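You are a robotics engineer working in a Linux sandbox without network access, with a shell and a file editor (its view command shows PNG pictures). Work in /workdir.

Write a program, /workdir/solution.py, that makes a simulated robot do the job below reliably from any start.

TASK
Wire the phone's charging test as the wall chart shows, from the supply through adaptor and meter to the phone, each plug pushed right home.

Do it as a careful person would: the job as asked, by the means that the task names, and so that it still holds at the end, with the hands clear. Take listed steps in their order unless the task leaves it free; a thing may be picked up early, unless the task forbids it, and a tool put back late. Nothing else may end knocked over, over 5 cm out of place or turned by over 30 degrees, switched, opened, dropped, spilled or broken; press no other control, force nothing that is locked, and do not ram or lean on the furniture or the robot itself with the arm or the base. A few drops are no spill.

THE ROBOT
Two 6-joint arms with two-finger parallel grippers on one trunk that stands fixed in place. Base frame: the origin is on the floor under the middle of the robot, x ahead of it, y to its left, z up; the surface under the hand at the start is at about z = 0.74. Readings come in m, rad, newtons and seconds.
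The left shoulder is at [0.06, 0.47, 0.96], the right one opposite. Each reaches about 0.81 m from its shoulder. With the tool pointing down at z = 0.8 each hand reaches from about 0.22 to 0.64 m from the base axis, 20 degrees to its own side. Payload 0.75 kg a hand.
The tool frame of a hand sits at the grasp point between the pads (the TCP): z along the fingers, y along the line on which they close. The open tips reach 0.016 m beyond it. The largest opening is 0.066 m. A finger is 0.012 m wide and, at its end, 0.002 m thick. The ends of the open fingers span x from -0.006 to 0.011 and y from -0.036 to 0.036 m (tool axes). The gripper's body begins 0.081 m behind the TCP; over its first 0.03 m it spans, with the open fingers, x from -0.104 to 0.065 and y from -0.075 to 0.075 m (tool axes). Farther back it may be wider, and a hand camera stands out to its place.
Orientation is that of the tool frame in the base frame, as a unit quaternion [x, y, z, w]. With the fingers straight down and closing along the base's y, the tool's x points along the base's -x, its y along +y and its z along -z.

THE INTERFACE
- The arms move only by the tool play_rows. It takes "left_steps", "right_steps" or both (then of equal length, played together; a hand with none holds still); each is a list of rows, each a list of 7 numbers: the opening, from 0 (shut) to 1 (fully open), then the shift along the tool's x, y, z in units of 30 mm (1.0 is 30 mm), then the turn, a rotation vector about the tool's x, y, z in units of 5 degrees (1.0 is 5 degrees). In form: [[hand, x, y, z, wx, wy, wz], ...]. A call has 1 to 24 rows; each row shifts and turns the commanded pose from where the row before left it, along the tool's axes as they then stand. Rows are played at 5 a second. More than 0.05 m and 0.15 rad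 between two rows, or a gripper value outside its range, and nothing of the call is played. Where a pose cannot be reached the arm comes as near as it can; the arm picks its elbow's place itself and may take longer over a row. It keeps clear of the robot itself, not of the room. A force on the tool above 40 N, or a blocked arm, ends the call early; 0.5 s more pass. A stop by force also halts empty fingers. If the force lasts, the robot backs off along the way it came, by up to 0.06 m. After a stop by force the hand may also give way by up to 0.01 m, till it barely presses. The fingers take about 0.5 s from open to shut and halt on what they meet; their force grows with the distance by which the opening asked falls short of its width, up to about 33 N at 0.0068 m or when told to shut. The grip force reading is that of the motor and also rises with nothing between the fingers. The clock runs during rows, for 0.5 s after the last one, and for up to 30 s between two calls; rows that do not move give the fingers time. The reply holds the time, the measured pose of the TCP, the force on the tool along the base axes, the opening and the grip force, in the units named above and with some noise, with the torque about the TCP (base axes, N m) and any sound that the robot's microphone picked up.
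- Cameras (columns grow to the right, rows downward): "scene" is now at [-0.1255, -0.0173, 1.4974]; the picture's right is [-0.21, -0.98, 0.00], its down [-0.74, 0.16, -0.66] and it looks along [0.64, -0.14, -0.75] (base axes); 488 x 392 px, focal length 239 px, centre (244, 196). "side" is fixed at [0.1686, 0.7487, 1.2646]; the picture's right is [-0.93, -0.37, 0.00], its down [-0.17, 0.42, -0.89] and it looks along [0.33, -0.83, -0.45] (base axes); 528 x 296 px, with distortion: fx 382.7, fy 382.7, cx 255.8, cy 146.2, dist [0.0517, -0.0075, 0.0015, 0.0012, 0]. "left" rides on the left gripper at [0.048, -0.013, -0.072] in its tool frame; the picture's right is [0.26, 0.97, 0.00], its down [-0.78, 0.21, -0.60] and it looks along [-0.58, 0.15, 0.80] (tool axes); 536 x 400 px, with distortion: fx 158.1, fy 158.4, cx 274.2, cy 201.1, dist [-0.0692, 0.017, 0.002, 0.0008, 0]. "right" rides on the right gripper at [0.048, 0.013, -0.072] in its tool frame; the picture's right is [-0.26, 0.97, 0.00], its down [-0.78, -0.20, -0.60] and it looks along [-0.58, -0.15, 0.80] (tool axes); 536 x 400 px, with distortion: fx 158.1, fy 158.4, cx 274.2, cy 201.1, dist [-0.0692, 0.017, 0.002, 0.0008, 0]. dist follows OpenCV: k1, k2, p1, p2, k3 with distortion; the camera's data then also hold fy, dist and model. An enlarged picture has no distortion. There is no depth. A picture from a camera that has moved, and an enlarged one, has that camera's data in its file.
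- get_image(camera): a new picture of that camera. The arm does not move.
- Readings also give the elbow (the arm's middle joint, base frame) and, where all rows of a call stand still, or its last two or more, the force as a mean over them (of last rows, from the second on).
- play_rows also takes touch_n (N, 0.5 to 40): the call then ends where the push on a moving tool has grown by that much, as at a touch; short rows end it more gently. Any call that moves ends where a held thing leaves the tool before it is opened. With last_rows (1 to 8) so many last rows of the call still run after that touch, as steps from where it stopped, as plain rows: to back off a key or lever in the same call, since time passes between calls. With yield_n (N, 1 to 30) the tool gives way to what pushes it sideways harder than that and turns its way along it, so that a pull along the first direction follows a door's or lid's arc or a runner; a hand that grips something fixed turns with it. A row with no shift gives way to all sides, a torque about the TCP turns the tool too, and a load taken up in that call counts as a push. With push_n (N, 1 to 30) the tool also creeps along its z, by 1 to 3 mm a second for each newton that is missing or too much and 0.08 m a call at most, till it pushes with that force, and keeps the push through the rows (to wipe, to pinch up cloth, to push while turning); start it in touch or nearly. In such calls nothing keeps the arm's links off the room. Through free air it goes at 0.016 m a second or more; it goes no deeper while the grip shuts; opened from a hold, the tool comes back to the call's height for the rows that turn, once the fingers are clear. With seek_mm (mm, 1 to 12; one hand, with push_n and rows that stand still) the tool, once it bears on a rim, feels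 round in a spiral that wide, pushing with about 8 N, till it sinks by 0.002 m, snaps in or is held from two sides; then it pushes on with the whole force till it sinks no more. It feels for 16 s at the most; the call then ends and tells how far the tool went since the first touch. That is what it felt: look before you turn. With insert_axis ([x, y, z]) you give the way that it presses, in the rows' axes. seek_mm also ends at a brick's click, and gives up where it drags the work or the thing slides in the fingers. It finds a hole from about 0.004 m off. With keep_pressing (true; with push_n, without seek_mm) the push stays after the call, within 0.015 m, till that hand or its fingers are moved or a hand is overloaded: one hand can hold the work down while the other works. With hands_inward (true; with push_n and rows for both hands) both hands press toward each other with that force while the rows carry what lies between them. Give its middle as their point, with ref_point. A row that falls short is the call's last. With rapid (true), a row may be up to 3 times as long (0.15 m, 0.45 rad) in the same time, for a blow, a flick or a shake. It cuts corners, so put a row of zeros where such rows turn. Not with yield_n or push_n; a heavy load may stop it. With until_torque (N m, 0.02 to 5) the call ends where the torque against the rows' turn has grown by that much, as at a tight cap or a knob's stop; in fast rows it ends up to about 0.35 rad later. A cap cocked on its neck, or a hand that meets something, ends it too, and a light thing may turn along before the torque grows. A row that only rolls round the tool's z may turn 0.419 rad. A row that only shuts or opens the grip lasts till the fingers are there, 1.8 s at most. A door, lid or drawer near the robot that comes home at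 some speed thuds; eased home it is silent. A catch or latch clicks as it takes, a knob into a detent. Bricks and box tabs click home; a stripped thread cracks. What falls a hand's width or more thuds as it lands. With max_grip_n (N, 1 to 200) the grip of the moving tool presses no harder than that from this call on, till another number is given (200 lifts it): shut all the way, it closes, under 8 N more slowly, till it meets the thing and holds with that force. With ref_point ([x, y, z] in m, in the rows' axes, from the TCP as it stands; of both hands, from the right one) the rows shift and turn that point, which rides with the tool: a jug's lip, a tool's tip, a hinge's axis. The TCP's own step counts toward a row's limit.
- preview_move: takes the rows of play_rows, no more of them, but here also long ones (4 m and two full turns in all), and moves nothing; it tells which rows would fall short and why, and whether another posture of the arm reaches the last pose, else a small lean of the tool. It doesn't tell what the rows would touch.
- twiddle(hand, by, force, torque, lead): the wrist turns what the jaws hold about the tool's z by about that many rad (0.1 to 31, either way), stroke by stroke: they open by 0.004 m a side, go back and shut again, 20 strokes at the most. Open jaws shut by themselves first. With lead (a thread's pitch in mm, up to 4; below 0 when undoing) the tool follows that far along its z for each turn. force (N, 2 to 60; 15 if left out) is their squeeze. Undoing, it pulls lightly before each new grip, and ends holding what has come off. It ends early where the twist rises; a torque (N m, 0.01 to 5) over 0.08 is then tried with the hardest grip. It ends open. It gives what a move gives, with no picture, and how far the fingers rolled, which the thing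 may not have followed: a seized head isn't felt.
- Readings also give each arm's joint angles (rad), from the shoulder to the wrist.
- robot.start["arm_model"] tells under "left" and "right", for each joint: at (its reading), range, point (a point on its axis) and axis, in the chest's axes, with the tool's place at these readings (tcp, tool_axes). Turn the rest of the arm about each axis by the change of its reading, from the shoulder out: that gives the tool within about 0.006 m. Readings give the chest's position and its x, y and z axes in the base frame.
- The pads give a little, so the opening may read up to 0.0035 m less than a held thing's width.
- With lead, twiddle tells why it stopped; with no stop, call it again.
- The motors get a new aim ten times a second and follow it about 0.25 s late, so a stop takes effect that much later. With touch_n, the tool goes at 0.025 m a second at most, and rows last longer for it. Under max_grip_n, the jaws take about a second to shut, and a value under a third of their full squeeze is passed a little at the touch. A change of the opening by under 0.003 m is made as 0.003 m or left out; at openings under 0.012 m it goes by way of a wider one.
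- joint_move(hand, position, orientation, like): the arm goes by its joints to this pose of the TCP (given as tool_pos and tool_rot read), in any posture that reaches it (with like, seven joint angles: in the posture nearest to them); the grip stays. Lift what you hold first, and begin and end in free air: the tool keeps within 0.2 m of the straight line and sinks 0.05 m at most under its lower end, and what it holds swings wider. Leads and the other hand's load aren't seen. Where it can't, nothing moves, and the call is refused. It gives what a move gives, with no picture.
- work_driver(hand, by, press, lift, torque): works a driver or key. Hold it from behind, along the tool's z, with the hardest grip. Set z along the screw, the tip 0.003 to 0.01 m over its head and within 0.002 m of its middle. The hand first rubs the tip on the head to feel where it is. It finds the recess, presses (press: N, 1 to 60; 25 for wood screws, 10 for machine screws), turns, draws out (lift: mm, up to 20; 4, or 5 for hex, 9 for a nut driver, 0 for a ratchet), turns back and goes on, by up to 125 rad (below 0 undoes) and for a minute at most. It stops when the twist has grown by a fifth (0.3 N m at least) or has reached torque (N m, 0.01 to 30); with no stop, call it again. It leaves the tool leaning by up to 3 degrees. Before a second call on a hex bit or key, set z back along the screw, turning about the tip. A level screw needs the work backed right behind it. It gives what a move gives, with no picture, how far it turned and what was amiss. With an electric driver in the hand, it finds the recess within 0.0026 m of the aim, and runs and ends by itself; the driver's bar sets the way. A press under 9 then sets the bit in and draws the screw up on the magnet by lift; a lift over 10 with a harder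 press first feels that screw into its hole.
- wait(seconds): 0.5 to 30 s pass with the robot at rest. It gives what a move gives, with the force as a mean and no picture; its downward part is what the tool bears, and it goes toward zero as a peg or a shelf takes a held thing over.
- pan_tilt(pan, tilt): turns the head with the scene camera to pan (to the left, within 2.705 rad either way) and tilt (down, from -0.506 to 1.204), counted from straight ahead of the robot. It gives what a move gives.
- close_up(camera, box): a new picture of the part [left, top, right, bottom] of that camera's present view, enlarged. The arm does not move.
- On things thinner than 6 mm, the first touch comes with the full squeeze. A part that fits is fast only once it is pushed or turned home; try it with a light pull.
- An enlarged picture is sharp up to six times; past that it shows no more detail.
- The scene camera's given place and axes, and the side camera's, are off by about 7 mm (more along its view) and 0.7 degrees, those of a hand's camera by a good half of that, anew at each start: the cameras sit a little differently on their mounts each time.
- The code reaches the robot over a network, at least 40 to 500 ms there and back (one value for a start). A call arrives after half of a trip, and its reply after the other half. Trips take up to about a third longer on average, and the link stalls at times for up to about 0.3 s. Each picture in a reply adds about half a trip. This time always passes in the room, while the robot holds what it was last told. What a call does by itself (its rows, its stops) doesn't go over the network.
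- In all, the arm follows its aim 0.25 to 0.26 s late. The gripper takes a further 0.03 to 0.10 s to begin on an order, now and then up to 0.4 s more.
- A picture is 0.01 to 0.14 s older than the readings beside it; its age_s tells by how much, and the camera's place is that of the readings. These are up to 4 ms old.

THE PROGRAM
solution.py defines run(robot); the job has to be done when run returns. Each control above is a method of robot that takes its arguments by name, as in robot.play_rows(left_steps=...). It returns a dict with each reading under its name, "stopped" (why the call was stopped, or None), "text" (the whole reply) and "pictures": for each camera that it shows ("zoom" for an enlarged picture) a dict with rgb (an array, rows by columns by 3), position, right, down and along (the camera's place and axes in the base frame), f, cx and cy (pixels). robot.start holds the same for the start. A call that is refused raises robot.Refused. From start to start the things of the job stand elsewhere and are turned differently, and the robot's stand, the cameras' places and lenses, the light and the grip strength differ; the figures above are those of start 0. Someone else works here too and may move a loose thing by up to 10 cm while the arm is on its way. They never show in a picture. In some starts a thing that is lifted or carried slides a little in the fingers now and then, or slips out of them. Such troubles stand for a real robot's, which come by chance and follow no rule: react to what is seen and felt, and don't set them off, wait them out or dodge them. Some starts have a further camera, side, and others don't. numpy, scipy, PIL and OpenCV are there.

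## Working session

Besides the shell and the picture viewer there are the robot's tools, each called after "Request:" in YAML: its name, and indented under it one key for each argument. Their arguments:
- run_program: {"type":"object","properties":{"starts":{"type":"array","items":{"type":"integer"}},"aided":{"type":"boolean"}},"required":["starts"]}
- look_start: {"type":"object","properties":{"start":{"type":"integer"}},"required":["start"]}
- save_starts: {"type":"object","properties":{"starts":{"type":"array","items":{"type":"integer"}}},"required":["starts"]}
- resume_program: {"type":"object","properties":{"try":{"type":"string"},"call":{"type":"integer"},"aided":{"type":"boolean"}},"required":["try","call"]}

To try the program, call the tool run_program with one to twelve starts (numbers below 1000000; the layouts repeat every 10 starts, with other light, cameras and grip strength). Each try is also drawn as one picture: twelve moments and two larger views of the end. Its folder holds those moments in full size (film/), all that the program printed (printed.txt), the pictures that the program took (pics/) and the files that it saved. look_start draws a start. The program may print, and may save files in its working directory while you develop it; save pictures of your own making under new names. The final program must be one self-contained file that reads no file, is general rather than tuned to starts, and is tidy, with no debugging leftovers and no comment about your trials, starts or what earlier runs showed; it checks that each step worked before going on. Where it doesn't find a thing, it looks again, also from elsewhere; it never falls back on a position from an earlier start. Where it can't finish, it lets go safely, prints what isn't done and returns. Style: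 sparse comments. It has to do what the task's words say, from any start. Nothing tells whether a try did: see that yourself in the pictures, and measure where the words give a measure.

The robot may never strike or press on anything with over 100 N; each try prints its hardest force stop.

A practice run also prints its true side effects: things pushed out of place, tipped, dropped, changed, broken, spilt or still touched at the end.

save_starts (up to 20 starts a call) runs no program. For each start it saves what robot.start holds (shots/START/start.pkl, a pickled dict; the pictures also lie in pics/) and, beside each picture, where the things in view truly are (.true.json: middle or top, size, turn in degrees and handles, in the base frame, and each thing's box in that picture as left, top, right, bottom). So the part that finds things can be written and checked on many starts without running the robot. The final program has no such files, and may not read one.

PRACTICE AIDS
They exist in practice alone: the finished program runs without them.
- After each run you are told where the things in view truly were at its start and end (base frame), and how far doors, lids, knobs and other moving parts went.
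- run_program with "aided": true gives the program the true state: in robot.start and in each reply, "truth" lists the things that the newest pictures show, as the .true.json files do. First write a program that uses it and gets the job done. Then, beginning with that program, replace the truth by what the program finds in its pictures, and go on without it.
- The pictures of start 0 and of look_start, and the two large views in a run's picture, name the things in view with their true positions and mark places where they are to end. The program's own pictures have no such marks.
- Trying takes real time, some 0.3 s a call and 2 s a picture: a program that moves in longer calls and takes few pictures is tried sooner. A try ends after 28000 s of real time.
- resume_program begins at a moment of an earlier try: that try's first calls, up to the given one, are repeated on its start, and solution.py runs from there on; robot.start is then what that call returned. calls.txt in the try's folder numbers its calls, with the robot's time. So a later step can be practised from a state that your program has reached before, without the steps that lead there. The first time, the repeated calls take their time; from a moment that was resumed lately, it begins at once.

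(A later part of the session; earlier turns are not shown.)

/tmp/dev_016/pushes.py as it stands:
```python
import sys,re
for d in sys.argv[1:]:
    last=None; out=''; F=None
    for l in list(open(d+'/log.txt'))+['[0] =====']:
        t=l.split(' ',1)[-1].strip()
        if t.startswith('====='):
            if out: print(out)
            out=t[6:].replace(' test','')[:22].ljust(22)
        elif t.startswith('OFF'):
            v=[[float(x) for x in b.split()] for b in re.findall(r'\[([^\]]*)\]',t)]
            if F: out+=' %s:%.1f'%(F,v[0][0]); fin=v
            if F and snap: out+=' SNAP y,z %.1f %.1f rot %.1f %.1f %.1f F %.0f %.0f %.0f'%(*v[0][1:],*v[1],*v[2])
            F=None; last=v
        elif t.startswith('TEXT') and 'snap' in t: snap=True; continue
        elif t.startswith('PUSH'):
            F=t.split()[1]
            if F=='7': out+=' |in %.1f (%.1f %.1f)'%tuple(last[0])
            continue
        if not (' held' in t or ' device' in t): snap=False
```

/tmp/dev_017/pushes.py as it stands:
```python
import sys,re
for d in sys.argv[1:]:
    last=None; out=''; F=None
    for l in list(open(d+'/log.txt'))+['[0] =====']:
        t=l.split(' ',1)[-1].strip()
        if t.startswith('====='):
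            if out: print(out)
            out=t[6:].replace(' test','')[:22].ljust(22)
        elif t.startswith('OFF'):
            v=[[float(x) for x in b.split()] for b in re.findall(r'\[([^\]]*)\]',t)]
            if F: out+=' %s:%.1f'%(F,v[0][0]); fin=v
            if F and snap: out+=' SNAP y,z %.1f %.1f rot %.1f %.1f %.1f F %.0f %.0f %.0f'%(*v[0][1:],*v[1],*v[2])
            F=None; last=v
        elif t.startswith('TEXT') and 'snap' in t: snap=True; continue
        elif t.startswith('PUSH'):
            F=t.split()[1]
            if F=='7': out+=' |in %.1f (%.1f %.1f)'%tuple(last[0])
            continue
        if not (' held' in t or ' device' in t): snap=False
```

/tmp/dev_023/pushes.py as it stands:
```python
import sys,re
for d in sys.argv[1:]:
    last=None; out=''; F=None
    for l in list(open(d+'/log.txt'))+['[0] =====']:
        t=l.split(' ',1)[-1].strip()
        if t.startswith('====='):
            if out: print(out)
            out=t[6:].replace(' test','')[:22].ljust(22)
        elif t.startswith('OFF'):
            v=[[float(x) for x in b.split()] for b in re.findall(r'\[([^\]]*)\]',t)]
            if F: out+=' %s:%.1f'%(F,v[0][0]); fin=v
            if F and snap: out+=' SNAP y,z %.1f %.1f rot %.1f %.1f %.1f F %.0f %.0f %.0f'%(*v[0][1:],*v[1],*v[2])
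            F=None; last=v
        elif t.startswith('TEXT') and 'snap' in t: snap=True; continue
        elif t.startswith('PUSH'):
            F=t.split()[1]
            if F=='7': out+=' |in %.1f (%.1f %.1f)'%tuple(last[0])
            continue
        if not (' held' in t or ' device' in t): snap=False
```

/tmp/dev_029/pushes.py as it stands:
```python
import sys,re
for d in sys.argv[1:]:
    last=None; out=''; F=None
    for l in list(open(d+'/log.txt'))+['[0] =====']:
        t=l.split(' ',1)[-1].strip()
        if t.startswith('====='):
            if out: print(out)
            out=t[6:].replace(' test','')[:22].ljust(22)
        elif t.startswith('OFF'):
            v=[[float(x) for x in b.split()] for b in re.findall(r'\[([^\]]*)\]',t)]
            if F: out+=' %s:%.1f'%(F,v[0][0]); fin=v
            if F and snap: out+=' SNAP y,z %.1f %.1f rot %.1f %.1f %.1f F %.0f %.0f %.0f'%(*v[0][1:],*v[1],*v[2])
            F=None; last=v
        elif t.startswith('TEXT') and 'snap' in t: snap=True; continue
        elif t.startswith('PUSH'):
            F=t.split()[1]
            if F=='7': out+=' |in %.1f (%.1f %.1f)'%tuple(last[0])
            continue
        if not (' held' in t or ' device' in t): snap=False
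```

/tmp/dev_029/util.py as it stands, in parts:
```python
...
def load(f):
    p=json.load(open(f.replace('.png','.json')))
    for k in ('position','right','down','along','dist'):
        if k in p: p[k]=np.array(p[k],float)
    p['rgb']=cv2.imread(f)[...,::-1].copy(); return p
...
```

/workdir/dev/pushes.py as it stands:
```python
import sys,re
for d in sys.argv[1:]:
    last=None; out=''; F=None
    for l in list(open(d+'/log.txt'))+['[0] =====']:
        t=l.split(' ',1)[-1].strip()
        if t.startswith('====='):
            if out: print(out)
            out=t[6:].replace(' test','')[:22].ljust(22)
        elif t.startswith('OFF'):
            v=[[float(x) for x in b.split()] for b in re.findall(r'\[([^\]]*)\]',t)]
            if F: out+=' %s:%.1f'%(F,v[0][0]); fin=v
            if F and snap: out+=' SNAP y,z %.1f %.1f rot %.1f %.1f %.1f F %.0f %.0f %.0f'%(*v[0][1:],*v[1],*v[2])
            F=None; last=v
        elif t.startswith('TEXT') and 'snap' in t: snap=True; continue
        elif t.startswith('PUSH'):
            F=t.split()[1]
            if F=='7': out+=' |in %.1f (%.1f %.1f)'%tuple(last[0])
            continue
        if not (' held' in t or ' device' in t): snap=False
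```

```bash
cd /workdir; cat dev/p5_see.py dev/p2_fit.py
```

```text
# ---------------------------------------------------------------- looking

PAINTS = {"mat": [MAT, (115, 66, 22), (62, 35, 12)], "black": [(45, 44, 40), (30, 25, 20)],
          "red": [(176, 48, 36), (100, 24, 16)], "white": [(215, 215, 215), (135, 130, 125)],
          "green": [(50, 140, 70), (34, 100, 56), (16, 50, 22)], "blue": [(55, 100, 180), BLUE],
          "yellow": [(220, 185, 30), YELLOW], "bench": [(67, 120, 92)]}
HUES = np.array([[0.2, 0.2, 0.2], [1, -1, 0], [0, 1, -1]], np.float32)


def paint_share(view, *paints):
    """For each pixel, how surely it has one of these colours; the mat sets the white balance."""
    if not view.likeness:
        hues, mat = view.tone @ HUES.T, tone(MAT) @ HUES.T
        on_mat = np.all(np.abs(hues - mat) < (0.6, 0.22, 0.4), -1)
        if on_mat.mean() > 0.03:
            hues = hues + (mat - np.percentile(hues[on_mat], 50, axis=0)).astype(np.float32)
        view.likeness = {name: sum(np.exp(-np.sum((hues - tone(shade) @ HUES.T) ** 2, -1) / 0.1) for shade in shades)
                         for name, shades in PAINTS.items()}
    return sum(view.likeness[paint] for paint in paints) / (sum(view.likeness.values()) + 1e-3) * (view.hidden == 0)


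class Camera:
    def __init__(self, robot, name, arm=None):
        self.robot, self.name, self.arm = robot, name, arm
        self.wide = View(robot.start["pictures"][name])
        self.mount = inv(arm.pose) @ self.wide.pose if arm else self.wide.pose

    @property
    def pose(self):
        return self.arm.pose @ self.mount if self.arm else self.mount

    def zoom(self, point, half):
        """An enlarged view round a point; `half` is the tangent of half its width."""
        size = self.wide.size
        extent = np.minimum(half * self.wide.f[0] * size / size[0], size / 2)
        middle = np.clip(self.wide.pixels(carry(inv(self.pose), point)), extent, size - extent)
        reply = self.robot.close_up(camera=self.name, box=np.r_[middle - extent, middle + extent].tolist())
        view = View(reply["pictures"]["zoom"])
        view.pose = self.pose
        return view

    def hide_fingers(self, view):
        for body in Fingers(self.arm.gap).bodies:
            view.hide(carry(inv(self.mount), body), 0.006)
        return view


class Overview:
    """The table from above, pieced together from pictures."""

    CELL = 1.4 * MM

    def __init__(self, views, middle, reach):
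        self.views = views
        self.places = plane(*(m + np.arange(-r, r, self.CELL) for m, r in zip(middle, reach)), middle[2])
        self.pixels = [view.pixels(carry(inv(view.pose), self.places)) for view in views]
        inward = [view.sees(uv, 1) * np.minimum(uv, view.size - uv).min(-1) for view, uv in zip(views, self.pixels)]
        self.source, self.seen = np.argmax(inward, 0), np.max(inward, 0) > 0

    def paint(self, *paints):
        shares = [sample(paint_share(view, *paints), uv) for view, uv in zip(self.views, self.pixels)]
        return (np.choose(self.source, shares) * self.seen).astype(np.float32)

    def view_at(self, place):
        return self.views[self.source.flat[np.linalg.norm(self.places - place, axis=-1).argmin()]]

    def matches(self, thing, colour):
        """Level poses of the middle of anything that has this shape and colour, the best first."""
        span, yaws = np.arange(-32, 33) * self.CELL, np.arange(-180, 180, 12) * DEG
        own, bare = (partial(cv2.filter2D, self.paint(paint), -1) for paint in (colour, "mat"))
        scores = [thing.match(*np.moveaxis(plane(span, span, 0) @ rot(yaw * Z), -1, 0)[:2], own, bare) for yaw in yaws]
        best, turn = np.max(scores, 0), yaws[np.argmax(scores, 0)]
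        peaks = np.argwhere((best >= cv2.dilate(best, np.ones((thing.spacing,) * 2, np.uint8))) & (best > thing.least_match))
        self.scores = sorted([best[tuple(k)] for k in peaks])[::-1]  #dbg
        return [pose(self.places[i, j], rot(turn[i, j] * Z)) for i, j in sorted(peaks, key=lambda k: -best[tuple(k)])]

    def trace(self, place, colour, count):
        """Points along a cord, 5 mm apart, going backward from place."""
        share, points = cv2.GaussianBlur(self.paint(colour), (0, 0), 1.2), []

        def fitness(turn):
            ahead = carry(place @ pose(axes=rot(turn * Z)), np.outer(np.arange(2, 15) * -MM, X))
            return sample(share, ((ahead - self.places[0, 0]) / self.CELL)[:, 1::-1]).mean() - 0.3 * turn ** 2

        for _ in range(count):
            place = place @ pose(axes=rot(max(np.arange(-24, 25, 3) * DEG, key=fitness) * Z)) @ pose(-5 * MM * X)
            points.append(place[:3, 3])
        return np.array(points)

    def beside(self, plug, place, colour):
        """The area (square mm) of this colour where the fingers would close on a plug."""
        x, y, _ = np.moveaxis(np.abs(carry(inv(place), self.places) + 12.5 * MM * X), -1, 0)
        return self.paint(colour)[(x < 10 * MM) & (y < plug.width / 2 + 10 * MM)].sum() * (self.CELL / MM) ** 2


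def either_way(middle, plug):
    return [middle @ turn @ pose(plug.length / 2 * X) for turn in (np.eye(4), HALF_TURN)]


def find_plug(view, colour, plug, guess, doubt, turns):
    """Fits the plug's outline to its colour, then all its edges to the picture, from each of the turns (degrees)."""
    blot = copy.copy(view)
    blot.tone = np.dstack([cv2.GaussianBlur(paint_share(view, colour), (0, 0), 1.0).astype(np.float32)] * 3)
    fits, doubt = [], block_diag(doubt, plug.size_doubt)
    for turn in turns:
        start = guess @ GRIP_POINT @ pose(axes=rot(np.multiply(turn, DEG))) @ inv(GRIP_POINT)
        rough = search([blot], Blot(plug), start, doubt, 2, (20, 12, 8, 5, 3))
        fits += [Fit([view], plug, rough.pose, doubt, reaches) for reaches in (COARSE, COARSE[2:])]
        best = max(fits, key=lambda fit: fit.merit)
        if best.support()[0] > 0.84:
            break
    return best


def find_device(view, device, guess, doubt, tries=5, reaches=(6, 4, 3, 2, 1.5)):
    return search([view], device, inv(view.pose) @ guess, doubt, tries, reaches)


def apart(a, b):
    return np.linalg.norm(a[:3, 3] - b[:3, 3])


def heading(T):
    return np.arctan2(T[1, 0], T[0, 0])


def levelled(T, height):
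    return pose((T[0, 3], T[1, 3], height), rot(heading(T) * Z))


# ---------------------------------------------------------------- fitting outlines to pictures

COARSE = (12, 8, 5, 3, 2, 1.5)


class Edges:
    """Points on outlines. Going across one (along `across`) the tone changes by `first`,
    and `width` farther on by `second`; with neither given, any change will do."""

    FIELDS = ("at", "along", "across", "width", "first", "second", "tag")

    def __init__(self, *values):
        self.__dict__.update(zip(self.FIELDS, values))

    def __add__(self, other):
        return Edges(*(np.concatenate([getattr(self, k), getattr(other, k)]) for k in self.FIELDS))

    def __getitem__(self, keep):
        return Edges(*(getattr(self, k)[keep] for k in self.FIELDS))

    def __len__(self):
        return len(self.at)

    def moved(self, T):
        R = T[:3, :3].T
        return Edges(carry(T, self.at), self.along @ R, self.across @ R, self.width, self.first, self.second, self.tag)


def edges(at, along, across, colours=None, width=0.0, tag=""):
    n = len(at)
    steps = np.zeros((2, 3))
    if colours:
        steps[:len(colours) - 1] = np.diff(tone(colours), axis=0)
    return Edges(at, *(np.broadcast_to(v, (n, 3)) for v in (along, across)), np.full(n, width),
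                 np.tile(steps[0], (n, 1)), np.tile(steps[1], (n, 1)), np.full(n, tag, "U12"))


def line(a, b, across, colours=None, width=0.0, tag="", gap=2 * MM):
    a, b = np.array(a, float), np.array(b, float)
    n = max(3, int(np.linalg.norm(b - a) / gap))
    return edges(a + np.outer((np.arange(n) + 0.5) / n, b - a), unit(b - a), across, colours, width, tag)


def circle(centre, radius, colours, width=0.0, tag="", n=28):
    angle = (np.arange(n) + 0.5) * 2 * np.pi / n
    out = np.outer(np.cos(angle), Y) + np.outer(np.sin(angle), Z)
    return edges(centre + radius * out, np.cross(X, out), out, colours, width, tag)


def frame_of(centre, wide, high, colours, width=0.0, tag="", corner=0.6 * MM, gap=2 * MM):
    sides = []
    for out, reach, run, half in ((Y, wide, Z, high), (-Y, wide, Z, high), (Z, high, Y, wide), (-Z, high, Y, wide)):
        middle, end = centre + out * reach / 2, run * (half / 2 - corner)
        sides.append(line(middle - end, middle + end, out, colours, width, tag, gap))
    return sum(sides[1:], sides[0])


def lay(view, shape):
    """Pixel, picture normal and half band width of each edge point (camera frame)."""
    uv = view.pixels(shape.at)
    run = unit(view.pixels(shape.at + 1e-4 * shape.along) - uv)
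    normal = np.stack([run[:, 1], -run[:, 0]], 1)
    scale = np.sum((view.pixels(shape.at + 1e-4 * shape.across) - uv) * normal, 1) / 1e-4
    return uv, normal * np.where(scale < 0, -1, 1)[:, None], np.abs(scale) * shape.width / 2


def likeness(shape, first, second, half):
    """Filter response and its quality (0 to 1) for the tone changes found at the two borders of each edge."""
    banded, blur = shape.second.any(-1)[:, None], np.exp(-half ** 2 / 1.2)[:, None]
    a = (shape.first + blur * shape.second)[:, None]
    b = (banded * (shape.second + blur * shape.first))[:, None]
    expected = np.sqrt(np.sum(a * a + b * b, -1))
    found = np.sqrt(np.sum(first * first, -1) + banded * np.sum(second * second, -1))
    response = np.where(expected > 0, np.sum(a * first + b * second, -1) / np.maximum(expected, 1e-6), found)
    cosine = np.clip(response / np.maximum(found, 1e-6), 0, 1)
    return response, np.tanh(np.maximum(response, 0) / (0.08 + 0.18 * expected)) * cosine ** 4


def measure(view, shape, reach):
    """Finds each edge point along its normal, within about `reach` pixels."""
    uv, normal, half = lay(view, shape)
    span = int(np.ceil(2.5 * reach)) + 2
    offsets = np.arange(-span, span + 1.0)
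    run = np.stack([-normal[:, 1], normal[:, 0]], 1)

    def change(shift):
        at = uv[:, None] + (offsets + shift[:, None])[..., None] * normal[:, None]
        return sum(k * sample(view.tone, at + d * normal[:, None] + s * run[:, None])
                   for d, k in ((-2, -1), (-1, -1), (1, 1), (2, 1)) for s in (-1.3, 0, 1.3)) / 6

    response, quality = likeness(shape, change(-half), change(half), half)
    front = shape.tag == "front"
    if front.any():
        # A plug's front has the plug's even tone on its inner side, which lettering and rims beyond it have not.
        near, far = (sample(view.tone, uv[front, None] + (offsets[:, None] - d) * normal[front, None]) for d in (2.5, 7))
        quality[front] *= np.exp(-np.sum((near - far) ** 2, -1) / 0.3)
    before, here, after = response[:, :-2], response[:, 1:-1], response[:, 2:]
    where = offsets[1:-1] + 0.5 * (before - after) / np.minimum(before - 2 * here + after, -1e-6)
    peak = (here > before) & (here >= after)
    merit = peak * quality[:, 1:-1] * np.sqrt(np.maximum(here, 0)) * np.exp(-0.5 * np.minimum((where / reach) ** 2, 50))
    best = np.arange(len(uv)), merit.argmax(1)
    found = uv + np.clip(where[best], -span, span)[:, None] * normal
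    return found, normal, quality[:, 1:-1][best] * peak[best] * view.sees(found)


class Fit:
    """Pose of a thing in the camera's frame, with the support that it has in the pictures.
    The columns of `doubt` are the ways in which pose and (from the seventh row on) size may be off."""

    def __init__(self, views, thing, start, doubt, reaches=(8, 5, 3, 2, 1.5), seed=None):
        def placed(state, part):
            step = doubt @ state
            return carry(start @ nudge(step[:6]), part.at + thing.stretch(part, step[6:]))

        def misses(state):
            return np.concatenate([np.sum((view.pixels(placed(state, part)) - uv) * normal, 1)
                                   for view, part, uv, normal, _ in found])

        state = np.zeros(doubt.shape[1]) if seed is None else np.array(seed, float)
        for reach in reaches:
            T = start @ nudge((doubt @ state)[:6])
            whole, found = thing.edges(T), []
            for view in views:
                part = whole[view.sees(view.pixels(placed(state, whole)))]
                if len(part):
                    seen = part.moved(T)
                    seen.at = placed(state, part)
                    found.append((view, part, *measure(view, seen, reach)))
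            if not found:
                break
            quality = np.concatenate([f[4] for f in found])
            for _ in range(4):
                miss = misses(state)
                slope = np.stack([misses(state + d) - miss for d in 0.01 * np.eye(len(state))], 1) / 0.01
                weight = quality / (1 + (miss / (0.6 * reach)) ** 2) ** 2 / max(1.0, 0.5 * reach) ** 2
                information = slope.T @ (weight[:, None] * slope) + np.eye(len(state))
                state = state - np.linalg.solve(information, slope.T @ (weight * miss) + state)
        step = doubt @ state
        self.state, self.pose, self.size = state, start @ nudge(step[:6]), step[6:]
        self.drawn = [(f[0], placed(state, f[1])) for f in found]  #dbg
        self.tags = np.concatenate([f[1].tag for f in found]) if found else np.zeros(0, "U12")
        self.agreement = quality * np.exp(-0.5 * (misses(state) / 1.2) ** 2) if found else np.zeros(0)
        self.score, self.merit = self.agreement.sum() - 0.5 * state @ state, np.sum(self.agreement - 0.4)

    def support(self, tag=None):
        """Mean agreement of the points in view, and how many these are."""
        agreement = self.agreement if tag is None else self.agreement[self.tags == tag]
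        return agreement.sum() / max(len(agreement), 1), len(agreement)


def search(views, thing, start, doubt, tries=3, reaches=(6, 4, 3, 2, 1.5)):
    """Fit from the picture shifts at which the shape matches best."""
    view = views[0]
    whole = thing.edges(start)
    part = whole[np.all(np.abs(view.pixels(carry(start, whole.at)) - view.size / 2) < 0.6 * view.size, axis=1)]
    if len(part) < 6:
        return Fit(views, thing, start, doubt, reaches)
    part = part[np.linspace(0, len(part) - 1, min(len(part), 160)).astype(int)]
    uv, normal, half = lay(view, part.moved(start))
    middle = part.at.mean(0)
    slope = np.stack([view.pixels(carry(start @ nudge(0.01 * d[:6]), middle)) for d in doubt.T], 1)
    slope = (slope - view.pixels(carry(start, middle))[:, None]) / 0.01
    scatter = slope @ slope.T + np.eye(2)
    limit = np.minimum(2.6 * np.sqrt(np.diag(scatter)), 150)
    pitch = max(2.0, limit.max() / 25)
    grid = np.stack(np.meshgrid(*(np.arange(-(k // pitch), k // pitch + 1) * pitch for k in limit)), -1)
    shifts = grid.reshape(-1, 2)
    soft = cv2.GaussianBlur(view.tone, (0, 0), 0.6 * pitch)
    at = uv[:, None] + shifts

    def change(shift):
        return (sample(soft, at + ((shift + pitch)[:, None] * normal)[:, None])
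                - sample(soft, at + ((shift - pitch)[:, None] * normal)[:, None]))

    score = np.sum(likeness(part, change(-half), change(half), half / pitch)[1] * view.sees(at), 0)
    score = score * np.exp(-0.02 * np.sum(shifts @ np.linalg.inv(scatter) * shifts, 1))
    score = score.reshape(grid.shape[:2]).astype(np.float32)
    peaks = np.flatnonzero(score >= cv2.dilate(score, np.ones((5, 5), np.uint8)))
    peaks = peaks[np.argsort(-score.ravel()[peaks])[:tries]]
    fits = [Fit(views, thing, start, doubt, reaches, slope.T @ np.linalg.solve(scatter, shifts[k])) for k in peaks]
    return max(fits, key=lambda fit: fit.score)
```

```bash
cd /workdir; cat dev/p3_model.py dev/p9_dbg.py; cat dev/resume.sh dev/odd.sh dev/show.sh
```

```text
# ---------------------------------------------------------------- what the things look like

MAT, RIM, HOLE = (215, 135, 50), (155, 145, 140), (52, 33, 14)
BLUE, YELLOW, WHITE = (42, 64, 112), (158, 120, 9), (192, 182, 172)
RED, BLACK, GREY = (165, 32, 18), (36, 25, 18), (100, 100, 85)
TABLE, SOCKET_HEIGHT = 0.74, 42.4 * MM


def silhouette(low, high, radius, eye, colours, tag="case", gap=4 * MM, ways=(0, 1, 2)):
    """Outline of a box with rounded edges as seen from eye."""
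    low, high = np.array(low, float), np.array(high, float)
    lines = []
    for k in ways:
        i, j = (k + 1) % 3, (k + 2) % 3
        for si, sj in ((1, 1), (1, -1), (-1, 1), (-1, -1)):
            core = np.array([high[n] - radius if s > 0 else low[n] + radius for n, s in ((i, si), (j, sj))])
            to_eye = eye[[i, j]] - core
            turn = np.arccos(min(radius / np.linalg.norm(to_eye), 1))
            for angle in np.arctan2(to_eye[1], to_eye[0]) + np.array([turn, -turn]):
                out = np.zeros(3)
                out[[i, j]] = np.cos(angle), np.sin(angle)
                if out[i] * si >= 0 and out[j] * sj >= 0:
                    a, b = np.zeros((2, 3))
                    a[[i, j]] = b[[i, j]] = core + radius * out[[i, j]]
                    a[k], b[k] = low[k] + radius, high[k] - radius
                    lines.append(line(a, b, out, colours, tag=tag, gap=gap))
    return sum(lines, edges(np.zeros((0, 3)), X, Y))


def slot(centre, wide, high, face, tag):
    return frame_of(centre, wide, high, (HOLE, RIM, face), 0.6 * MM, tag, gap=0.8 * MM)


def jack(centre, radius, ring, face, tag, inner=2.75 * MM):
    return (circle(centre, inner, (HOLE, RIM, ring), 0.6 * MM, tag, 16)
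            + circle(centre, radius, (ring, RIM, face) if face is BLUE else (ring, face), 0.6 * MM * (face is BLUE), tag))


class Solid:
    """A convex body that hides what lies behind it."""

    def __init__(self, corners):
        self.corners = np.asarray(corners)
        self.planes = np.unique(np.round(ConvexHull(self.corners).equations, 6), axis=0)

    def hides(self, points, eye, margin=0.4 * MM):
        here = points @ self.planes[:, :3].T + self.planes[:, 3] - margin
        there = self.planes[:, :3] @ eye + self.planes[:, 3] - margin
        cut = here / np.where(np.abs(here - there) > 1e-9, here - there, 1e-9)
        enter = np.where(here > 0, np.where(there > 0, 2, cut), 0).max(1)
        return enter < np.where((here <= 0) & (there > 0), cut, 1).min(1)


class Tube(Solid):
    """A bar along x. Each end is (x, width, height, corner radius) in mm."""

    def __init__(self, back, front, flats=3):
        quarter = np.r_[np.zeros(flats), np.linspace(0, np.pi / 2, 7), np.full(flats, np.pi / 2)]
        reach_z = np.minimum((np.arange(len(quarter)) + 0.5) / (flats + 0.5), 1)
        reach_y = reach_z[::-1]

        def around(y, z):
            return np.stack([np.zeros(4 * len(y)), np.r_[y, -y[::-1], -y, y[::-1]], np.r_[z, z[::-1], -z, -z[::-1]]], 1)

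        self.out = around(np.cos(quarter), np.sin(quarter))
        self.back, self.front = (MM * (x * X + around(reach_y * (w / 2 - r), reach_z * (h / 2 - r)) + r * self.out)
                                 for x, w, h, r in (back, front))
        self.run = np.cross(X, self.out)
        self.normal = unit(np.cross(self.run, self.front - self.back))
        self.corners = np.vstack([self.back, self.front])
        sides = np.c_[self.normal, -np.sum(self.normal * self.back, 1)]
        self.planes = np.vstack([sides, [-1, 0, 0, back[0] * MM], [1, 0, 0, -front[0] * MM]])
        self.spaced = np.linalg.norm(self.back - np.roll(self.back, 1, 0), axis=1) > 1e-5

    def outline(self, eye, colours, tag, ends=(True, True), count=16):
        facing = np.sum(self.normal * (eye - self.back), 1)
        parts = []
        for i in np.flatnonzero(facing * np.roll(facing, 1) < 0):
            share = facing[i] / (facing[i] - facing[i - 1])
            a, b, out = (v[i] + share * (v[i - 1] - v[i]) for v in (self.back, self.front, self.normal))
            parts.append(edges(a + np.outer(np.linspace(0.06, 0.94, count), b - a), unit(b - a), out, colours, tag=tag))
        for ring, way, wanted in ((self.back, -X, ends[0]), (self.front, X, ends[1])):
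            open_end = way @ (eye - ring[0]) > 0
            across = self.normal if open_end else np.tile(way, (len(ring), 1))
            rim = self.spaced & wanted & ((facing > 0) != open_end)
            crease = self.spaced & wanted & open_end & (facing > 0)
            parts.append(edges(ring[rim], self.run[rim], across[rim], colours, tag=tag))
            parts.append(edges(ring[crease], self.run[crease], across[crease], tag="crease"))
        return sum(parts[1:], parts[0])


def mean_over(zone):
    return zone / zone.sum()


class Thing:
    size_doubt = np.zeros((0, 0))

    def stretch(self, part, size):
        return 0


class Box(Thing):
    """A device. Its frame stands on the table under the middle of its front, x pointing into it."""

    def __init__(self, name, size, radius, colour, foot, sockets, marks=()):
        self.name, self.radius, self.colour, self.foot, self.plugs = name, radius * MM, colour, foot, {}
        self.low, self.high = MM * np.array([0, -size[1] / 2, 1]), MM * np.array([size[0], size[1] / 2, size[2]])
        self.sockets = {label: np.array([0, y * MM, SOCKET_HEIGHT]) for label, (y, _) in sockets.items()}
        marks = [draw(self.sockets[label], colour, label) for label, (_, draw) in sockets.items()] + list(marks)
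        self.marks = sum(marks[1:], marks[0])

    def edges(self, T):
        eye = inv(T)[:3, 3]
        case = silhouette(self.low, self.high, self.radius, eye, (self.colour, MAT), gap=3 * MM)
        low, high = case.at[:, 2] < 5 * MM, case.at[:, 2] > self.high[2] - self.radius
        foot, top = case[low], case[high]
        whole = (case[~low & ~high] + edges(foot.at, foot.along, foot.across, (self.colour, self.foot), tag="foot")
                 + edges(top.at, top.along, top.across, tag="top") + self.marks)
        for label, plug in self.plugs.items():
            whole = whole[~plug.body.hides(whole.at - self.sockets[label], eye - self.sockets[label], MM)]
        return whole


class Phone(Thing):
    """The phone on its stand, in a frame like a Box's."""

    name, FRAME, GLASS, MIRRORING = "phone", (80, 80, 105), (38, 38, 38), ((55, 45, 45), (115, 115, 112))

    def __init__(self):
        self.low, self.high = MM * np.array([0, -48, 0]), MM * np.array([160, 48, 50])
        self.sockets, self.plugs = {"IN": SOCKET_HEIGHT * Z}, {}
        self.width, self.length, self.stand = 73.5 * MM, 158 * MM, 59.5 * MM

    def edges(self, T):
        eye = inv(T)[:3, 3]
        upright = pose((0.5 * MM + self.length / 2) * X, np.array([Z, Y, -X]).T)
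        plan = self.width / MM, self.length / MM, 9.0
        slab, slab_eye = Tube((38.2, *plan), (46.0, *plan), 6), carry(inv(upright), eye)
        case = slab.outline(slab_eye, None, "case", count=4)
        case = case[case.tag == "case"].moved(upright)
        block = (14.9 * MM, -self.stand / 2, 0.3 * MM), (0.12, self.stand / 2, 0.036), 1.2 * MM, eye
        stand = (silhouette(*block, ((29, 25, 25), (56, 35, 17)), "stand", 1.5 * MM, ways=(1,))
                 + silhouette(*block, ((32, 27, 26), (85, 55, 25)), "stand", 1.5 * MM, ways=(2,)))
        stand = stand[(stand.at[:, 0] < 0.019) & ~slab.hides(carry(inv(upright), stand.at), slab_eye, 2 * MM)]
        ends = MM * np.array([[0.8, -24, 46.4], [0.8, 24, 46.4]])
        glass = (line(*ends, X, (self.FRAME, RIM, self.GLASS), 0.6 * MM, "glass")
                 + line(*ends, X, self.MIRRORING, tag="glass", gap=1.3 * MM))
        return (case[np.abs(case.at[:, 0] - 0.073) > 0.033] + stand + glass
                + narrow_slot(self.sockets["IN"], self.FRAME, "IN"))


def wide_slot(centre, face, tag):
    return slot(centre, 13.8 * MM, 6.25 * MM, face, tag)


def narrow_slot(centre, face, tag):
    return slot(centre, 10.15 * MM, 4.2 * MM, face, tag)


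def make_devices():
    def jack_of(ring, radius):
        return lambda centre, face, tag: jack(centre, radius * MM, ring, face, tag)

    knobs = [circle(MM * np.array([0, y, 78.4]), 11.27 * MM, (BLACK, WHITE), tag="knob") for y in (-28, 28)]
    volts = frame_of(122.2 * MM * Z, 103.4 * MM, 45.2 * MM, (BLACK, WHITE), 0, "display", 2 * MM, 4 * MM)
    reading = frame_of(70.3 * MM * Z, 68.2 * MM, 20.8 * MM, (GREY, BLACK, YELLOW), MM, "display", 2 * MM)
    return [Box("supply", (200, 126.2, 155), 4.3, WHITE, (60, 34, 12),
                {"-": (25, jack_of(BLACK, 8.13)), "+": (-25, jack_of(RED, 8.13))}, knobs + [volts]),
            Box("adaptor", (89.2, 159, 76.8), 4.6, BLUE, (90, 52, 18),
                {"-": (51.8, jack_of(BLACK, 8.63)), "+": (5, jack_of(RED, 8.63)), "OUT": (-49.8, wide_slot)}),
            Box("meter", (68.4, 114.2, 95.9), 4.85, YELLOW, (60, 34, 12),
                {"IN": (29.7, narrow_slot), "OUT": (-29.7, wide_slot)}, [reading]),
            Phone()]


class Plug(Thing):
    """Its frame lies in the middle of the body's front, x along the pin."""

    spacing, stray, tilt_doubt, least_match, least_support = 15, 0.05, (7, 6), 0.6, 0.6
    grip_heights = [5 * MM]

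    def __init__(self, kind, width, height, length, pin, play, most_roll):
        self.play, self.most_roll = np.array(play) * MM, most_roll * DEG
        self.kind, self.width, self.height, self.length = kind, width * MM, height * MM, length * MM
        self.pin = pin[0] * MM
        self.body = Tube((-length, width, height, 2.7), (0, width, height, 2.7))
        self.sleeve = Tube((-length - 9.5, 4.6, 4.6, 2.3), (-length, 6.8, 6.8, 3.4))
        self.cord = Tube((-length - 35, 16, 16, 8), (-length - 9, 4, 4, 2))
        self.metal = Tube((0, *pin[1:]), pin)
        self.screen = None

    def __str__(self):
        return self.kind + " plug"

    def edges(self, T):
        eye = inv(T)[:3, 3]
        body = self.body.outline(eye, None, "body", count=20)
        sleeve = self.sleeve.outline(eye, None, "sleeve", (False, False), 10)
        whole = (body[~self.sleeve.hides(body.at, eye) & ~self.cord.hides(body.at, eye)]
                 + sleeve[~self.body.hides(sleeve.at, eye)])
        if self.screen:
            # In the hand, only the front's edge tells how the plug is pitched, so it counts twice.
            whole.tag[whole.at[:, 0] == 0] = "front"
            whole = whole + whole[whole.tag == "front"]
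            whole = whole[~self.screen(carry(T, whole.at))]
        return whole

    def match(self, x, y, own, bare):
        """Weighs its colour round the body's middle: about 1 over a plug with its cord behind it, far less elsewhere."""
        ahead, y = np.abs(x) - self.length / 2, np.abs(y)
        outside = np.maximum(ahead, y - self.width / 2)
        around = (outside > 5 * MM) & (outside < 10 * MM) & ((x > -self.length / 2) | (y > 7 * MM))
        tail = (np.abs(ahead - 22 * MM) < 7 * MM) & (y < 9 * MM)
        return own(mean_over(outside < 0) - mean_over(around)) + np.clip(own(-2 * np.sign(x) * mean_over(tail)), -0.15, 0.15)


class Cord(Thing):
    """A piece of a lead's cord, in a frame like a plug's. Its bend is fitted; its height has to be felt."""

    width, height, length = 3.6 * MM, 3.6 * MM, 22 * MM
    spacing, stray, tilt_doubt, least_match, least_support = 7, 0.025, (0.1, 1), 0.25, 0.6
    most_roll, grip_heights, size_doubt = 0, MM * np.arange(0, -15, -3), np.array([[1.5 * MM]])
    body = Tube((-22, 3.6, 3.6, 1.8), (0, 3.6, 3.6, 1.8))

    def __str__(self):
        return "cord"

    def edges(self, T):
        return self.body.outline(inv(T)[:3, 3], None, "body", (False, False), 40)

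    def stretch(self, part, size):
        return np.outer((2 * part.at[:, 0] / self.length + 1) ** 2 * size[0], Y)

    def match(self, x, y, own, bare):
        """The share of its colour along the middle, where the mat is bare to both sides."""
        along, y = np.abs(x) < 0.55 * self.length, np.abs(y)
        sides = bare(mean_over(along & (y > 4 * MM) & (y < 14 * MM)))
        thin = mean_over(along & (y < 1.4 * MM)) - 3 * mean_over(along & (y > 3.8 * MM) & (y < 5.5 * MM))
        return own(thin) * np.clip(10 * sides - 8.5, 0, 1)


class Blot(Thing):
    """A plug's outline in a picture that is bright where it has the plug's colour."""

    def __init__(self, plug):
        self.plug, self.stretch = plug, plug.stretch

    def edges(self, T):
        whole, eye = self.plug.edges(T), inv(T)[:3, 3]
        backed = self.plug.body.hides(2 * whole.at - eye, eye)
        whole = whole[np.isin(whole.tag, ("body", "front")) | ((whole.tag == "sleeve") & ~backed)]
        whole.first[:] = -1
        return whole


class Seated(Thing):
    """A plug in its socket. A jack's ring has the colour of its test plug, so that plug's front is left out."""

    def __init__(self, plug):
        self.plug = plug

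    def edges(self, T):
        whole = self.plug.edges(T)
        return whole[whole.at[:, 0] < -3 * MM] if self.plug is TEST else whole


TEST = Plug("test", 11, 11, 28, (16, 4, 4, 2), (0.8, 0.8), 6)
WIDE = Plug("wide", 17, 9, 24, (9, 12, 4.5, 0.3), (1.5, 1.0), 25)
NARROW = Plug("narrow", 12.7, 8.2, 23, (7, 8.6, 2.8, 0.3), (1.4, 0.9), 25)
CORD = Cord()
GRIP_POINT = pose(-11 * MM * X)
HALF_TURN = pose(axes=rot(np.pi * Z))


class Fingers(Thing):
    """The finger tips in the tool's frame."""

    TIP = np.array([[8.7, 0, 16.9], [8.7, 1.8, 16.9], [-1.2, 0, 16.5], [-1.2, 1.8, 16.5]])
    ROOT = np.array([[15.9, 3.6, -20], [15.9, 18.5, -20], [-14.1, 3.6, -20], [-14.1, 18.5, -20]])
    KNUCKLE = np.array([[x, y, z] for x, y, z in ((17, 8, -24), (19, 30, -22), (20, 40, -30), (22, 42, -55), (22, 6, -55),
                                                  (-22, 6, -55), (-22, 42, -55), (-18, 40, -28))])

    def __init__(self, opening):
        def both(points):
            return [(MM * points + opening / 2 * Y) * (1, side, 1) for side in (1, -1)]

        self.corners = both(np.vstack([self.TIP, self.ROOT]))
        self.bodies = both(np.vstack([self.TIP, self.TIP + 1.6 * (self.ROOT - self.TIP)])) + both(self.KNUCKLE)

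    def edges(self, T):
        eye, parts, colours = inv(T)[:3, 3], [], ((50, 35, 28), MAT)
        for side, (back_in, back_out, front_in, _, _, root_out, root_in, _) in zip((1, -1), self.corners):
            parts.append(line(back_out, (back_out + 3 * root_out) / 4, side * Y, colours, gap=MM))
            parts.append(line(back_in, back_out, Z, colours, gap=0.5 * MM))
            if side * (eye[1] - back_in[1]) < 6 * MM:
                parts += [line(back_in, front_in, Z, colours, gap=MM), line(front_in, root_in, -X, colours, gap=MM)]
        return sum(parts[1:], parts[0])


import pickle as _pk, time as _time, os as _os
np.set_printoptions(precision=2, suppress=True, linewidth=200)
_S = dict(n=0, k=0, log=open("log.txt", "w") if _os.path.basename(_os.getcwd()) != "workdir" else open("/tmp/log.txt", "w"), clock=0, calls=[])


def _fmt(x):
    if isinstance(x, (float, np.floating)):
        return "%.3g" % x
    if isinstance(x, np.ndarray) and x.dtype.kind == "f":
        big = np.abs(x).max() if x.size else 0
        return "[" + " ".join(("%.1f" if big > 3.5 else "%.2f" if big > 0.8 else "%.3f") % v for v in x.ravel()) + "]"
    if isinstance(x, (tuple, list)):
        return "(" + " ".join(_fmt(v) for v in x) + ")"
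    return str(x)


def note(*a):
    print("[%d]" % _S["n"], *[_fmt(x) for x in a], file=_S["log"], flush=True)


def record(arm, reply, q, expected):
    _S["calls"].append(dict(n=_S["n"], side=arm.side, aim=arm.aim, q=q, expected=expected, way=arm.way, sag=arm.sag, command=arm.command, stopped=reply["stopped"],
                            **{k: np.array(reply[arm.side + "_" + k]) for k in ("wrist_force", "wrist_torque", "tool_pos", "tool_rot", "opening")}))
    _pk.dump(_S["calls"], open("moves.pkl", "wb"))


def sketch(name, view, fit, *a):
    _S["k"] += 1
    note("#%d" % _S["k"], name, fit and fit.support(), *a)
    im = (255 * (view.rgb[..., ::-1] / 255.0) ** 0.75).astype(np.uint8)
    im = np.ascontiguousarray(np.where(view.hidden[..., None] > 0, (im * 0.85 + np.array([30, 0, 20])).astype(np.uint8), im))
    if fit:
        for u, g in zip(np.vstack([v.pixels(at) for v, at in fit.drawn] + [np.zeros((0, 2))]), fit.agreement):
            if np.abs(u).max() < 3000:
                cv2.circle(im, (int(u[0] * 8), int(u[1] * 8)), 6, (255, 255, 0) if g > 0.35 else (255, 0, 255), -1, cv2.LINE_AA, 3)
    cv2.imwrite("s%03d_%s.jpg" % (_S["k"], name), im, [cv2.IMWRITE_JPEG_QUALITY, 88])


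def picture(job, step, found):
    ov = job.table
    im = np.zeros(ov.source.shape + (3,), np.uint8)
    for k, (v, uv) in enumerate(zip(ov.views, ov.pixels)):
        im[ov.source == k] = sample(v.rgb, uv)[ov.source == k]
    im = np.ascontiguousarray(np.where(ov.seen[..., None], im, im // 3)[::-1, ::-1, ::-1])

    def px(p):
        ij = (np.asarray(p)[:2] - ov.places[0, 0, :2]) / ov.CELL
        return int(round(ov.source.shape[1] - 1 - ij[1])), int(round(ov.source.shape[0] - 1 - ij[0]))
    for T in found:
        cv2.arrowedLine(im, px(carry(T, 0.016 * X)), px(carry(T, 0.03 * X)), (255, 255, 0), 1, tipLength=0.5)
    cv2.putText(im, "%d %s %s" % (_S["n"], step.colour, step.device.name), (3, 280), 0, 0.5, (255, 255, 255))
    cv2.imwrite("t%04d.jpg" % _S["n"], im, [cv2.IMWRITE_JPEG_QUALITY, 92])


def keep(hand, view):
    _S.setdefault("looks", []).append(dict(n=_S["n"], side=hand.side, mount=hand.camera.mount, pose=hand.pose, seen=hand.seen, held=hand.held, place=hand.place, gap=hand.gap,
                                           device=hand.step.device.name, label=hand.step.label, kind=hand.plug.kind, colour=hand.colour, snapped=hand.robot.snapped))
    _pk.dump(_S["looks"], open("looks.pkl", "wb"))


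class watch:
    def __init__(self, robot):
        self._r, self.start, self.Refused = robot, robot.start, robot.Refused

    def __getattr__(self, name):
        def call(**kw):
            r = getattr(self._r, name)(**kw)
            _S["n"] += 1
            _S["clock"] = r.get("clock", _S["clock"])
            extra = [l for l in r["text"].split("\n") if l and not l.startswith(("left", "right", "chest", "head", "clock", "stops so far"))]
            if extra and name in ("play_rows", "joint_move", "wait"):
                note("TEXT", extra)
            return r
        return call
#!/bin/bash
# debug build that goes on with the whole job from a resumed moment of start $1
cd /workdir; dev/build.sh; cat >> solution.py <<EOF


def run(robot):
    robot = watch(robot)
    robot.start = _pk.load(open('/workdir/shots/$1/start.pkl', 'rb'))
    job = Job(Link(robot))
    job.get_ready()
    for step in job.steps:
        job.check(step)
    job.wire()
    print([str(step) for step in job.steps if not step.done])
EOF
#!/bin/bash
# only the steps that were not plain
python3 dev/sum.py "$@" | grep -vE '^ +[0-9]+ (black|red|white|green) [^|]*\| [LR][0-9]+/-?[0-9]+\([0-9.]+\) g+\.{4,5}(l\.)+( p8(l\.)+)* p8 p11( p14)?( p17)?( p20)?( SNAP \.)? p13 s0\.[789][0-9]*/(-0\.[0-7]|[01]\.)[0-9]*$' | grep -vE 'check \|( s0\.[789][0-9]*/(-0\.[0-7]|[01]\.)[0-9]*){8}$' | cut -c1-330
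#!/bin/bash
awk -v a=$2 -v b=$3 '{n=substr($1,2)+0} n>=a&&n<=b' runs/$1/log.txt | grep -E "${4:-OFF|PUSH|plan|gap}" | cut -c1-${5:-150}
```

```bash
cd /workdir; cat > /tmp/short.py <<'EOF'
import pickle,glob,numpy as np
n=0
for f in sorted(glob.glob('runs/029*/moves.pkl')+glob.glob('runs/031*/moves.pkl')+glob.glob('runs/034*/moves.pkl')):
    for c in pickle.load(open(f,'rb')):
        if c['expected'] is None: continue
        n+=1
        d=np.abs(c['q']-c['expected'])
        if d.max()>0.05: print(f.split('/')[1],c['n'],c['side'],d.argmax(),'%.3f'%d.max(),'z %.2f'%c['tool_pos'][2],'F %.0f'%np.linalg.norm(c['wrist_force']),np.round(c['expected'],2))
print(n)
EOF
python3 /tmp/short.py | tail -50; cat /tmp/pushes.py
```

```text
034_start70 322 right 0 0.525 z 1.16 F 7 [-0.4  -0.49  1.91 -0.86  0.82  1.55]
034_start70 328 right 1 0.264 z 0.90 F 9 [ 1.06  0.58  1.8  -1.04  0.88  2.08]
034_start70 364 right 3 0.062 z 1.16 F 8 [-0.4  -0.49  1.91 -0.33  0.84  0.95]
034_start70 365 right 3 0.064 z 1.17 F 7 [-0.4  -0.49  1.91 -0.33  0.84  0.95]
034_start70 370 right 1 0.162 z 0.91 F 9 [ 0.93  0.47  1.78 -0.94  0.66  1.58]
034_start70 393 right 0 0.131 z 1.21 F 7 [-0.4  -0.49  1.91 -0.75  0.63  1.36]
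034_start70 399 right 1 0.224 z 0.88 F 7 [ 1.03  0.3   2.36  1.5  -0.58 -0.77]
034_start70 431 right 2 0.145 z 1.27 F 8 [-0.4  -0.49  1.91  1.76 -0.52 -1.14]
034_start70 437 right 1 0.067 z 0.83 F 6 [ 0.9   0.26  2.45  1.57 -0.63 -0.71]
034_start72 64 left 1 0.059 z 0.83 F 7 [ 0.64  0.29  2.36  0.86 -0.32 -0.57]
034_start72 100 left 2 0.051 z 1.29 F 8 [-0.4  -0.49  1.91  1.93 -0.44 -1.39]
034_start72 106 left 1 0.273 z 0.90 F 8 [ 0.88  0.42  2.14  1.43 -0.5  -0.85]
034_start72 148 left 1 0.173 z 0.87 F 7 [ 0.69  0.45  2.12 -0.7  -0.3   0.43]
034_start72 156 left 2 0.221 z 1.32 F 7 [-0.4  -0.49  1.91 -0.57 -0.32  0.35]
034_start72 182 left 0 0.078 z 1.13 F 8 [-0.4  -0.49  1.91 -0.05  1.07 -2.37]
034_start72 188 left 1 0.173 z 0.87 F 8 [ 0.72  0.45  2.13 -0.4  -0.28  0.23]
034_start72 199 left 3 0.690 z 0.85 F 9 [ 0.89  0.39  1.97  1.81 -0.65 -1.14]
034_start72 221 left 0 0.146 z 1.27 F 7 [-0.4  -0.49  1.91  1.78 -0.58 -1.17]
034_start72 227 left 1 0.372 z 0.95 F 10 [ 0.98  0.69  1.54 -0.98  0.63  1.58]
034_start72 257 left 0 0.216 z 1.21 F 7 [-0.4  -0.49  1.91 -0.91  0.61  1.54]
034_start72 263 left 1 0.439 z 0.97 F 10 [ 1.02  0.78  1.36 -0.84  0.62  1.4 ]
034_start72 305 left 0 0.474 z 1.12 F 4 [-0.4  -0.49  1.91 -0.55  1.11  1.14]
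034_start72 311 right 1 0.311 z 0.93 F 9 [ 0.92  0.64  1.62 -0.99  0.61  1.61]
034_start72 345 right 0 0.407 z 1.17 F 7 [-0.4  -0.49  1.91 -0.85  0.8   1.6 ]
034_start72 351 right 1 0.170 z 0.87 F 10 [ 0.82  0.58  1.78 -1.08  0.66  1.9 ]
034_start72 385 right 2 0.067 z 1.25 F 7 [-0.4  -0.49  1.91 -0.99  0.55  1.65]
034_start80 20 left 1 0.443 z 0.93 F 9 [ 1.15  0.45  2.   -0.84  1.02  2.31]
034_start80 56 left 2 0.050 z 1.29 F 7 [-0.4  -0.49  1.91 -1.32  0.47  1.75]
034_start80 62 left 1 0.591 z 0.98 F 9 [ 1.14  0.71  1.53 -0.84  1.22  2.07]
034_start80 94 left 0 0.332 z 1.19 F 8 [-0.4  -0.49  1.91 -0.95  0.79  1.53]
034_start80 100 left 1 0.417 z 0.97 F 9 [ 1.03  0.68  1.49 -0.42  0.38  0.47]
034_start80 110 left 0 0.496 z 1.19 F 7 [-0.4  -0.49  1.91 -0.85  0.33  0.83]
034_start80 116 left 1 0.280 z 0.94 F 10 [ 0.9   0.63  1.54 -0.07  0.43 -0.03]
034_start80 152 left 2 0.076 z 1.25 F 7 [-0.4  -0.49  1.91 -1.02  0.57  1.54]
034_start80 158 left 1 0.422 z 0.98 F 10 [ 1.02  0.68  1.5  -0.36  0.36  0.39]
034_start80 168 left 0 0.492 z 1.20 F 7 [-0.4  -0.49  1.91 -0.84  0.31  0.82]
034_start80 174 left 1 0.276 z 0.93 F 13 [ 1.02  0.72  1.3  -0.14  0.85  0.18]
034_start80 193 left 2 0.149 z 1.18 F 7 [-0.4  -0.49  1.91 -0.55  0.71  1.38]
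034_start80 199 left 1 0.356 z 0.93 F 8 [ 1.16  0.51  1.94 -1.2   0.83  2.04]
034_start80 209 left 0 0.400 z 1.21 F 6 [-0.4  -0.49  1.91 -1.28  0.84  2.16]
034_start80 241 left 1 0.190 z 0.88 F 8 [ 1.05  0.41  2.01 -0.99  0.68  1.73]
034_start80 275 left 0 0.445 z 1.15 F 7 [-0.4  -0.49  1.91 -0.71  0.92  1.3 ]
034_start80 281 right 1 0.314 z 0.93 F 10 [ 1.08  0.74  1.43 -0.84  1.02  1.87]
034_start80 316 right 0 0.526 z 1.16 F 6 [-0.4  -0.49  1.91 -0.85  0.82  1.53]
034_start80 322 right 1 0.264 z 0.90 F 9 [ 1.05  0.57  1.78 -0.98  0.87  2.  ]
034_start80 358 right 0 0.214 z 1.22 F 7 [-0.4  -0.49  1.91 -0.97  0.64  1.6 ]
034_start80 364 right 1 0.219 z 0.88 F 7 [ 1.02  0.29  2.34  1.58 -0.53 -0.87]
034_start80 398 right 2 0.078 z 1.27 F 8 [-0.4  -0.49  1.91  1.95 -0.53 -1.37]
034_start80 404 right 1 0.063 z 0.83 F 6 [ 0.91  0.26  2.42  1.64 -0.65 -0.74]
5951
import glob,re,sys,numpy as np
# all pushes: sequence of (newtons, off, force)
rows=[]
for run in sorted(sum([glob.glob(x) for x in sys.argv[1:]],[])):
    L=open(run+'/log.txt').read().split('\n'); cur=None; last=None; kind=''
    for l in L:
        if '=====' in l: kind=' '.join(l.split()[2:4]); 
        if ' plan ' in l: side=l.split()[2]
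        if ' OFF ' in l:
            v=[np.array(x.split(),float) for x in re.findall(r'\[([^\]]*)\]',l)[1:]]
            last=v
            if cur is not None and cur['pend']: cur['seq'].append((cur['pend'],v)); cur['pend']=None
        if 'PUSH' in l:
            n=int(l.split()[-1])
            if n==8: cur=dict(run=run[5:],n=l.split()[0],kind=kind,side=side,seq=[(0,last)],pend=None,home=False,stop=False); rows.append(cur)
            if n==13: cur['home']=True; cur=None
            else: cur['pend']=n
        if 'stopped in' in l and cur is not None: cur['stop']=True
        if 'TAP' in l or '=====' in l: cur=None
import pickle; pickle.dump(rows,open('/tmp/pushes.pkl','wb'))
print(len(rows), sum(r['home'] for r in rows))
for r in rows:
    s=r['seq']
    odd = (not r['home'] and len(s)>2) or (r['home'] and s[1][1][0][0]<2.5) or r['stop']
    if odd: print(r['run'],r['n'],r['kind'][-6:],r['side'][0],'HOME' if r['home'] else '----','STOP' if r['stop'] else '',' '.join('%d:%.1f/%.1f/%.0f'%(n,v[0][0],np.abs(v[0][1:]).max(),np.linalg.norm(v[2])) for n,v in s))
```

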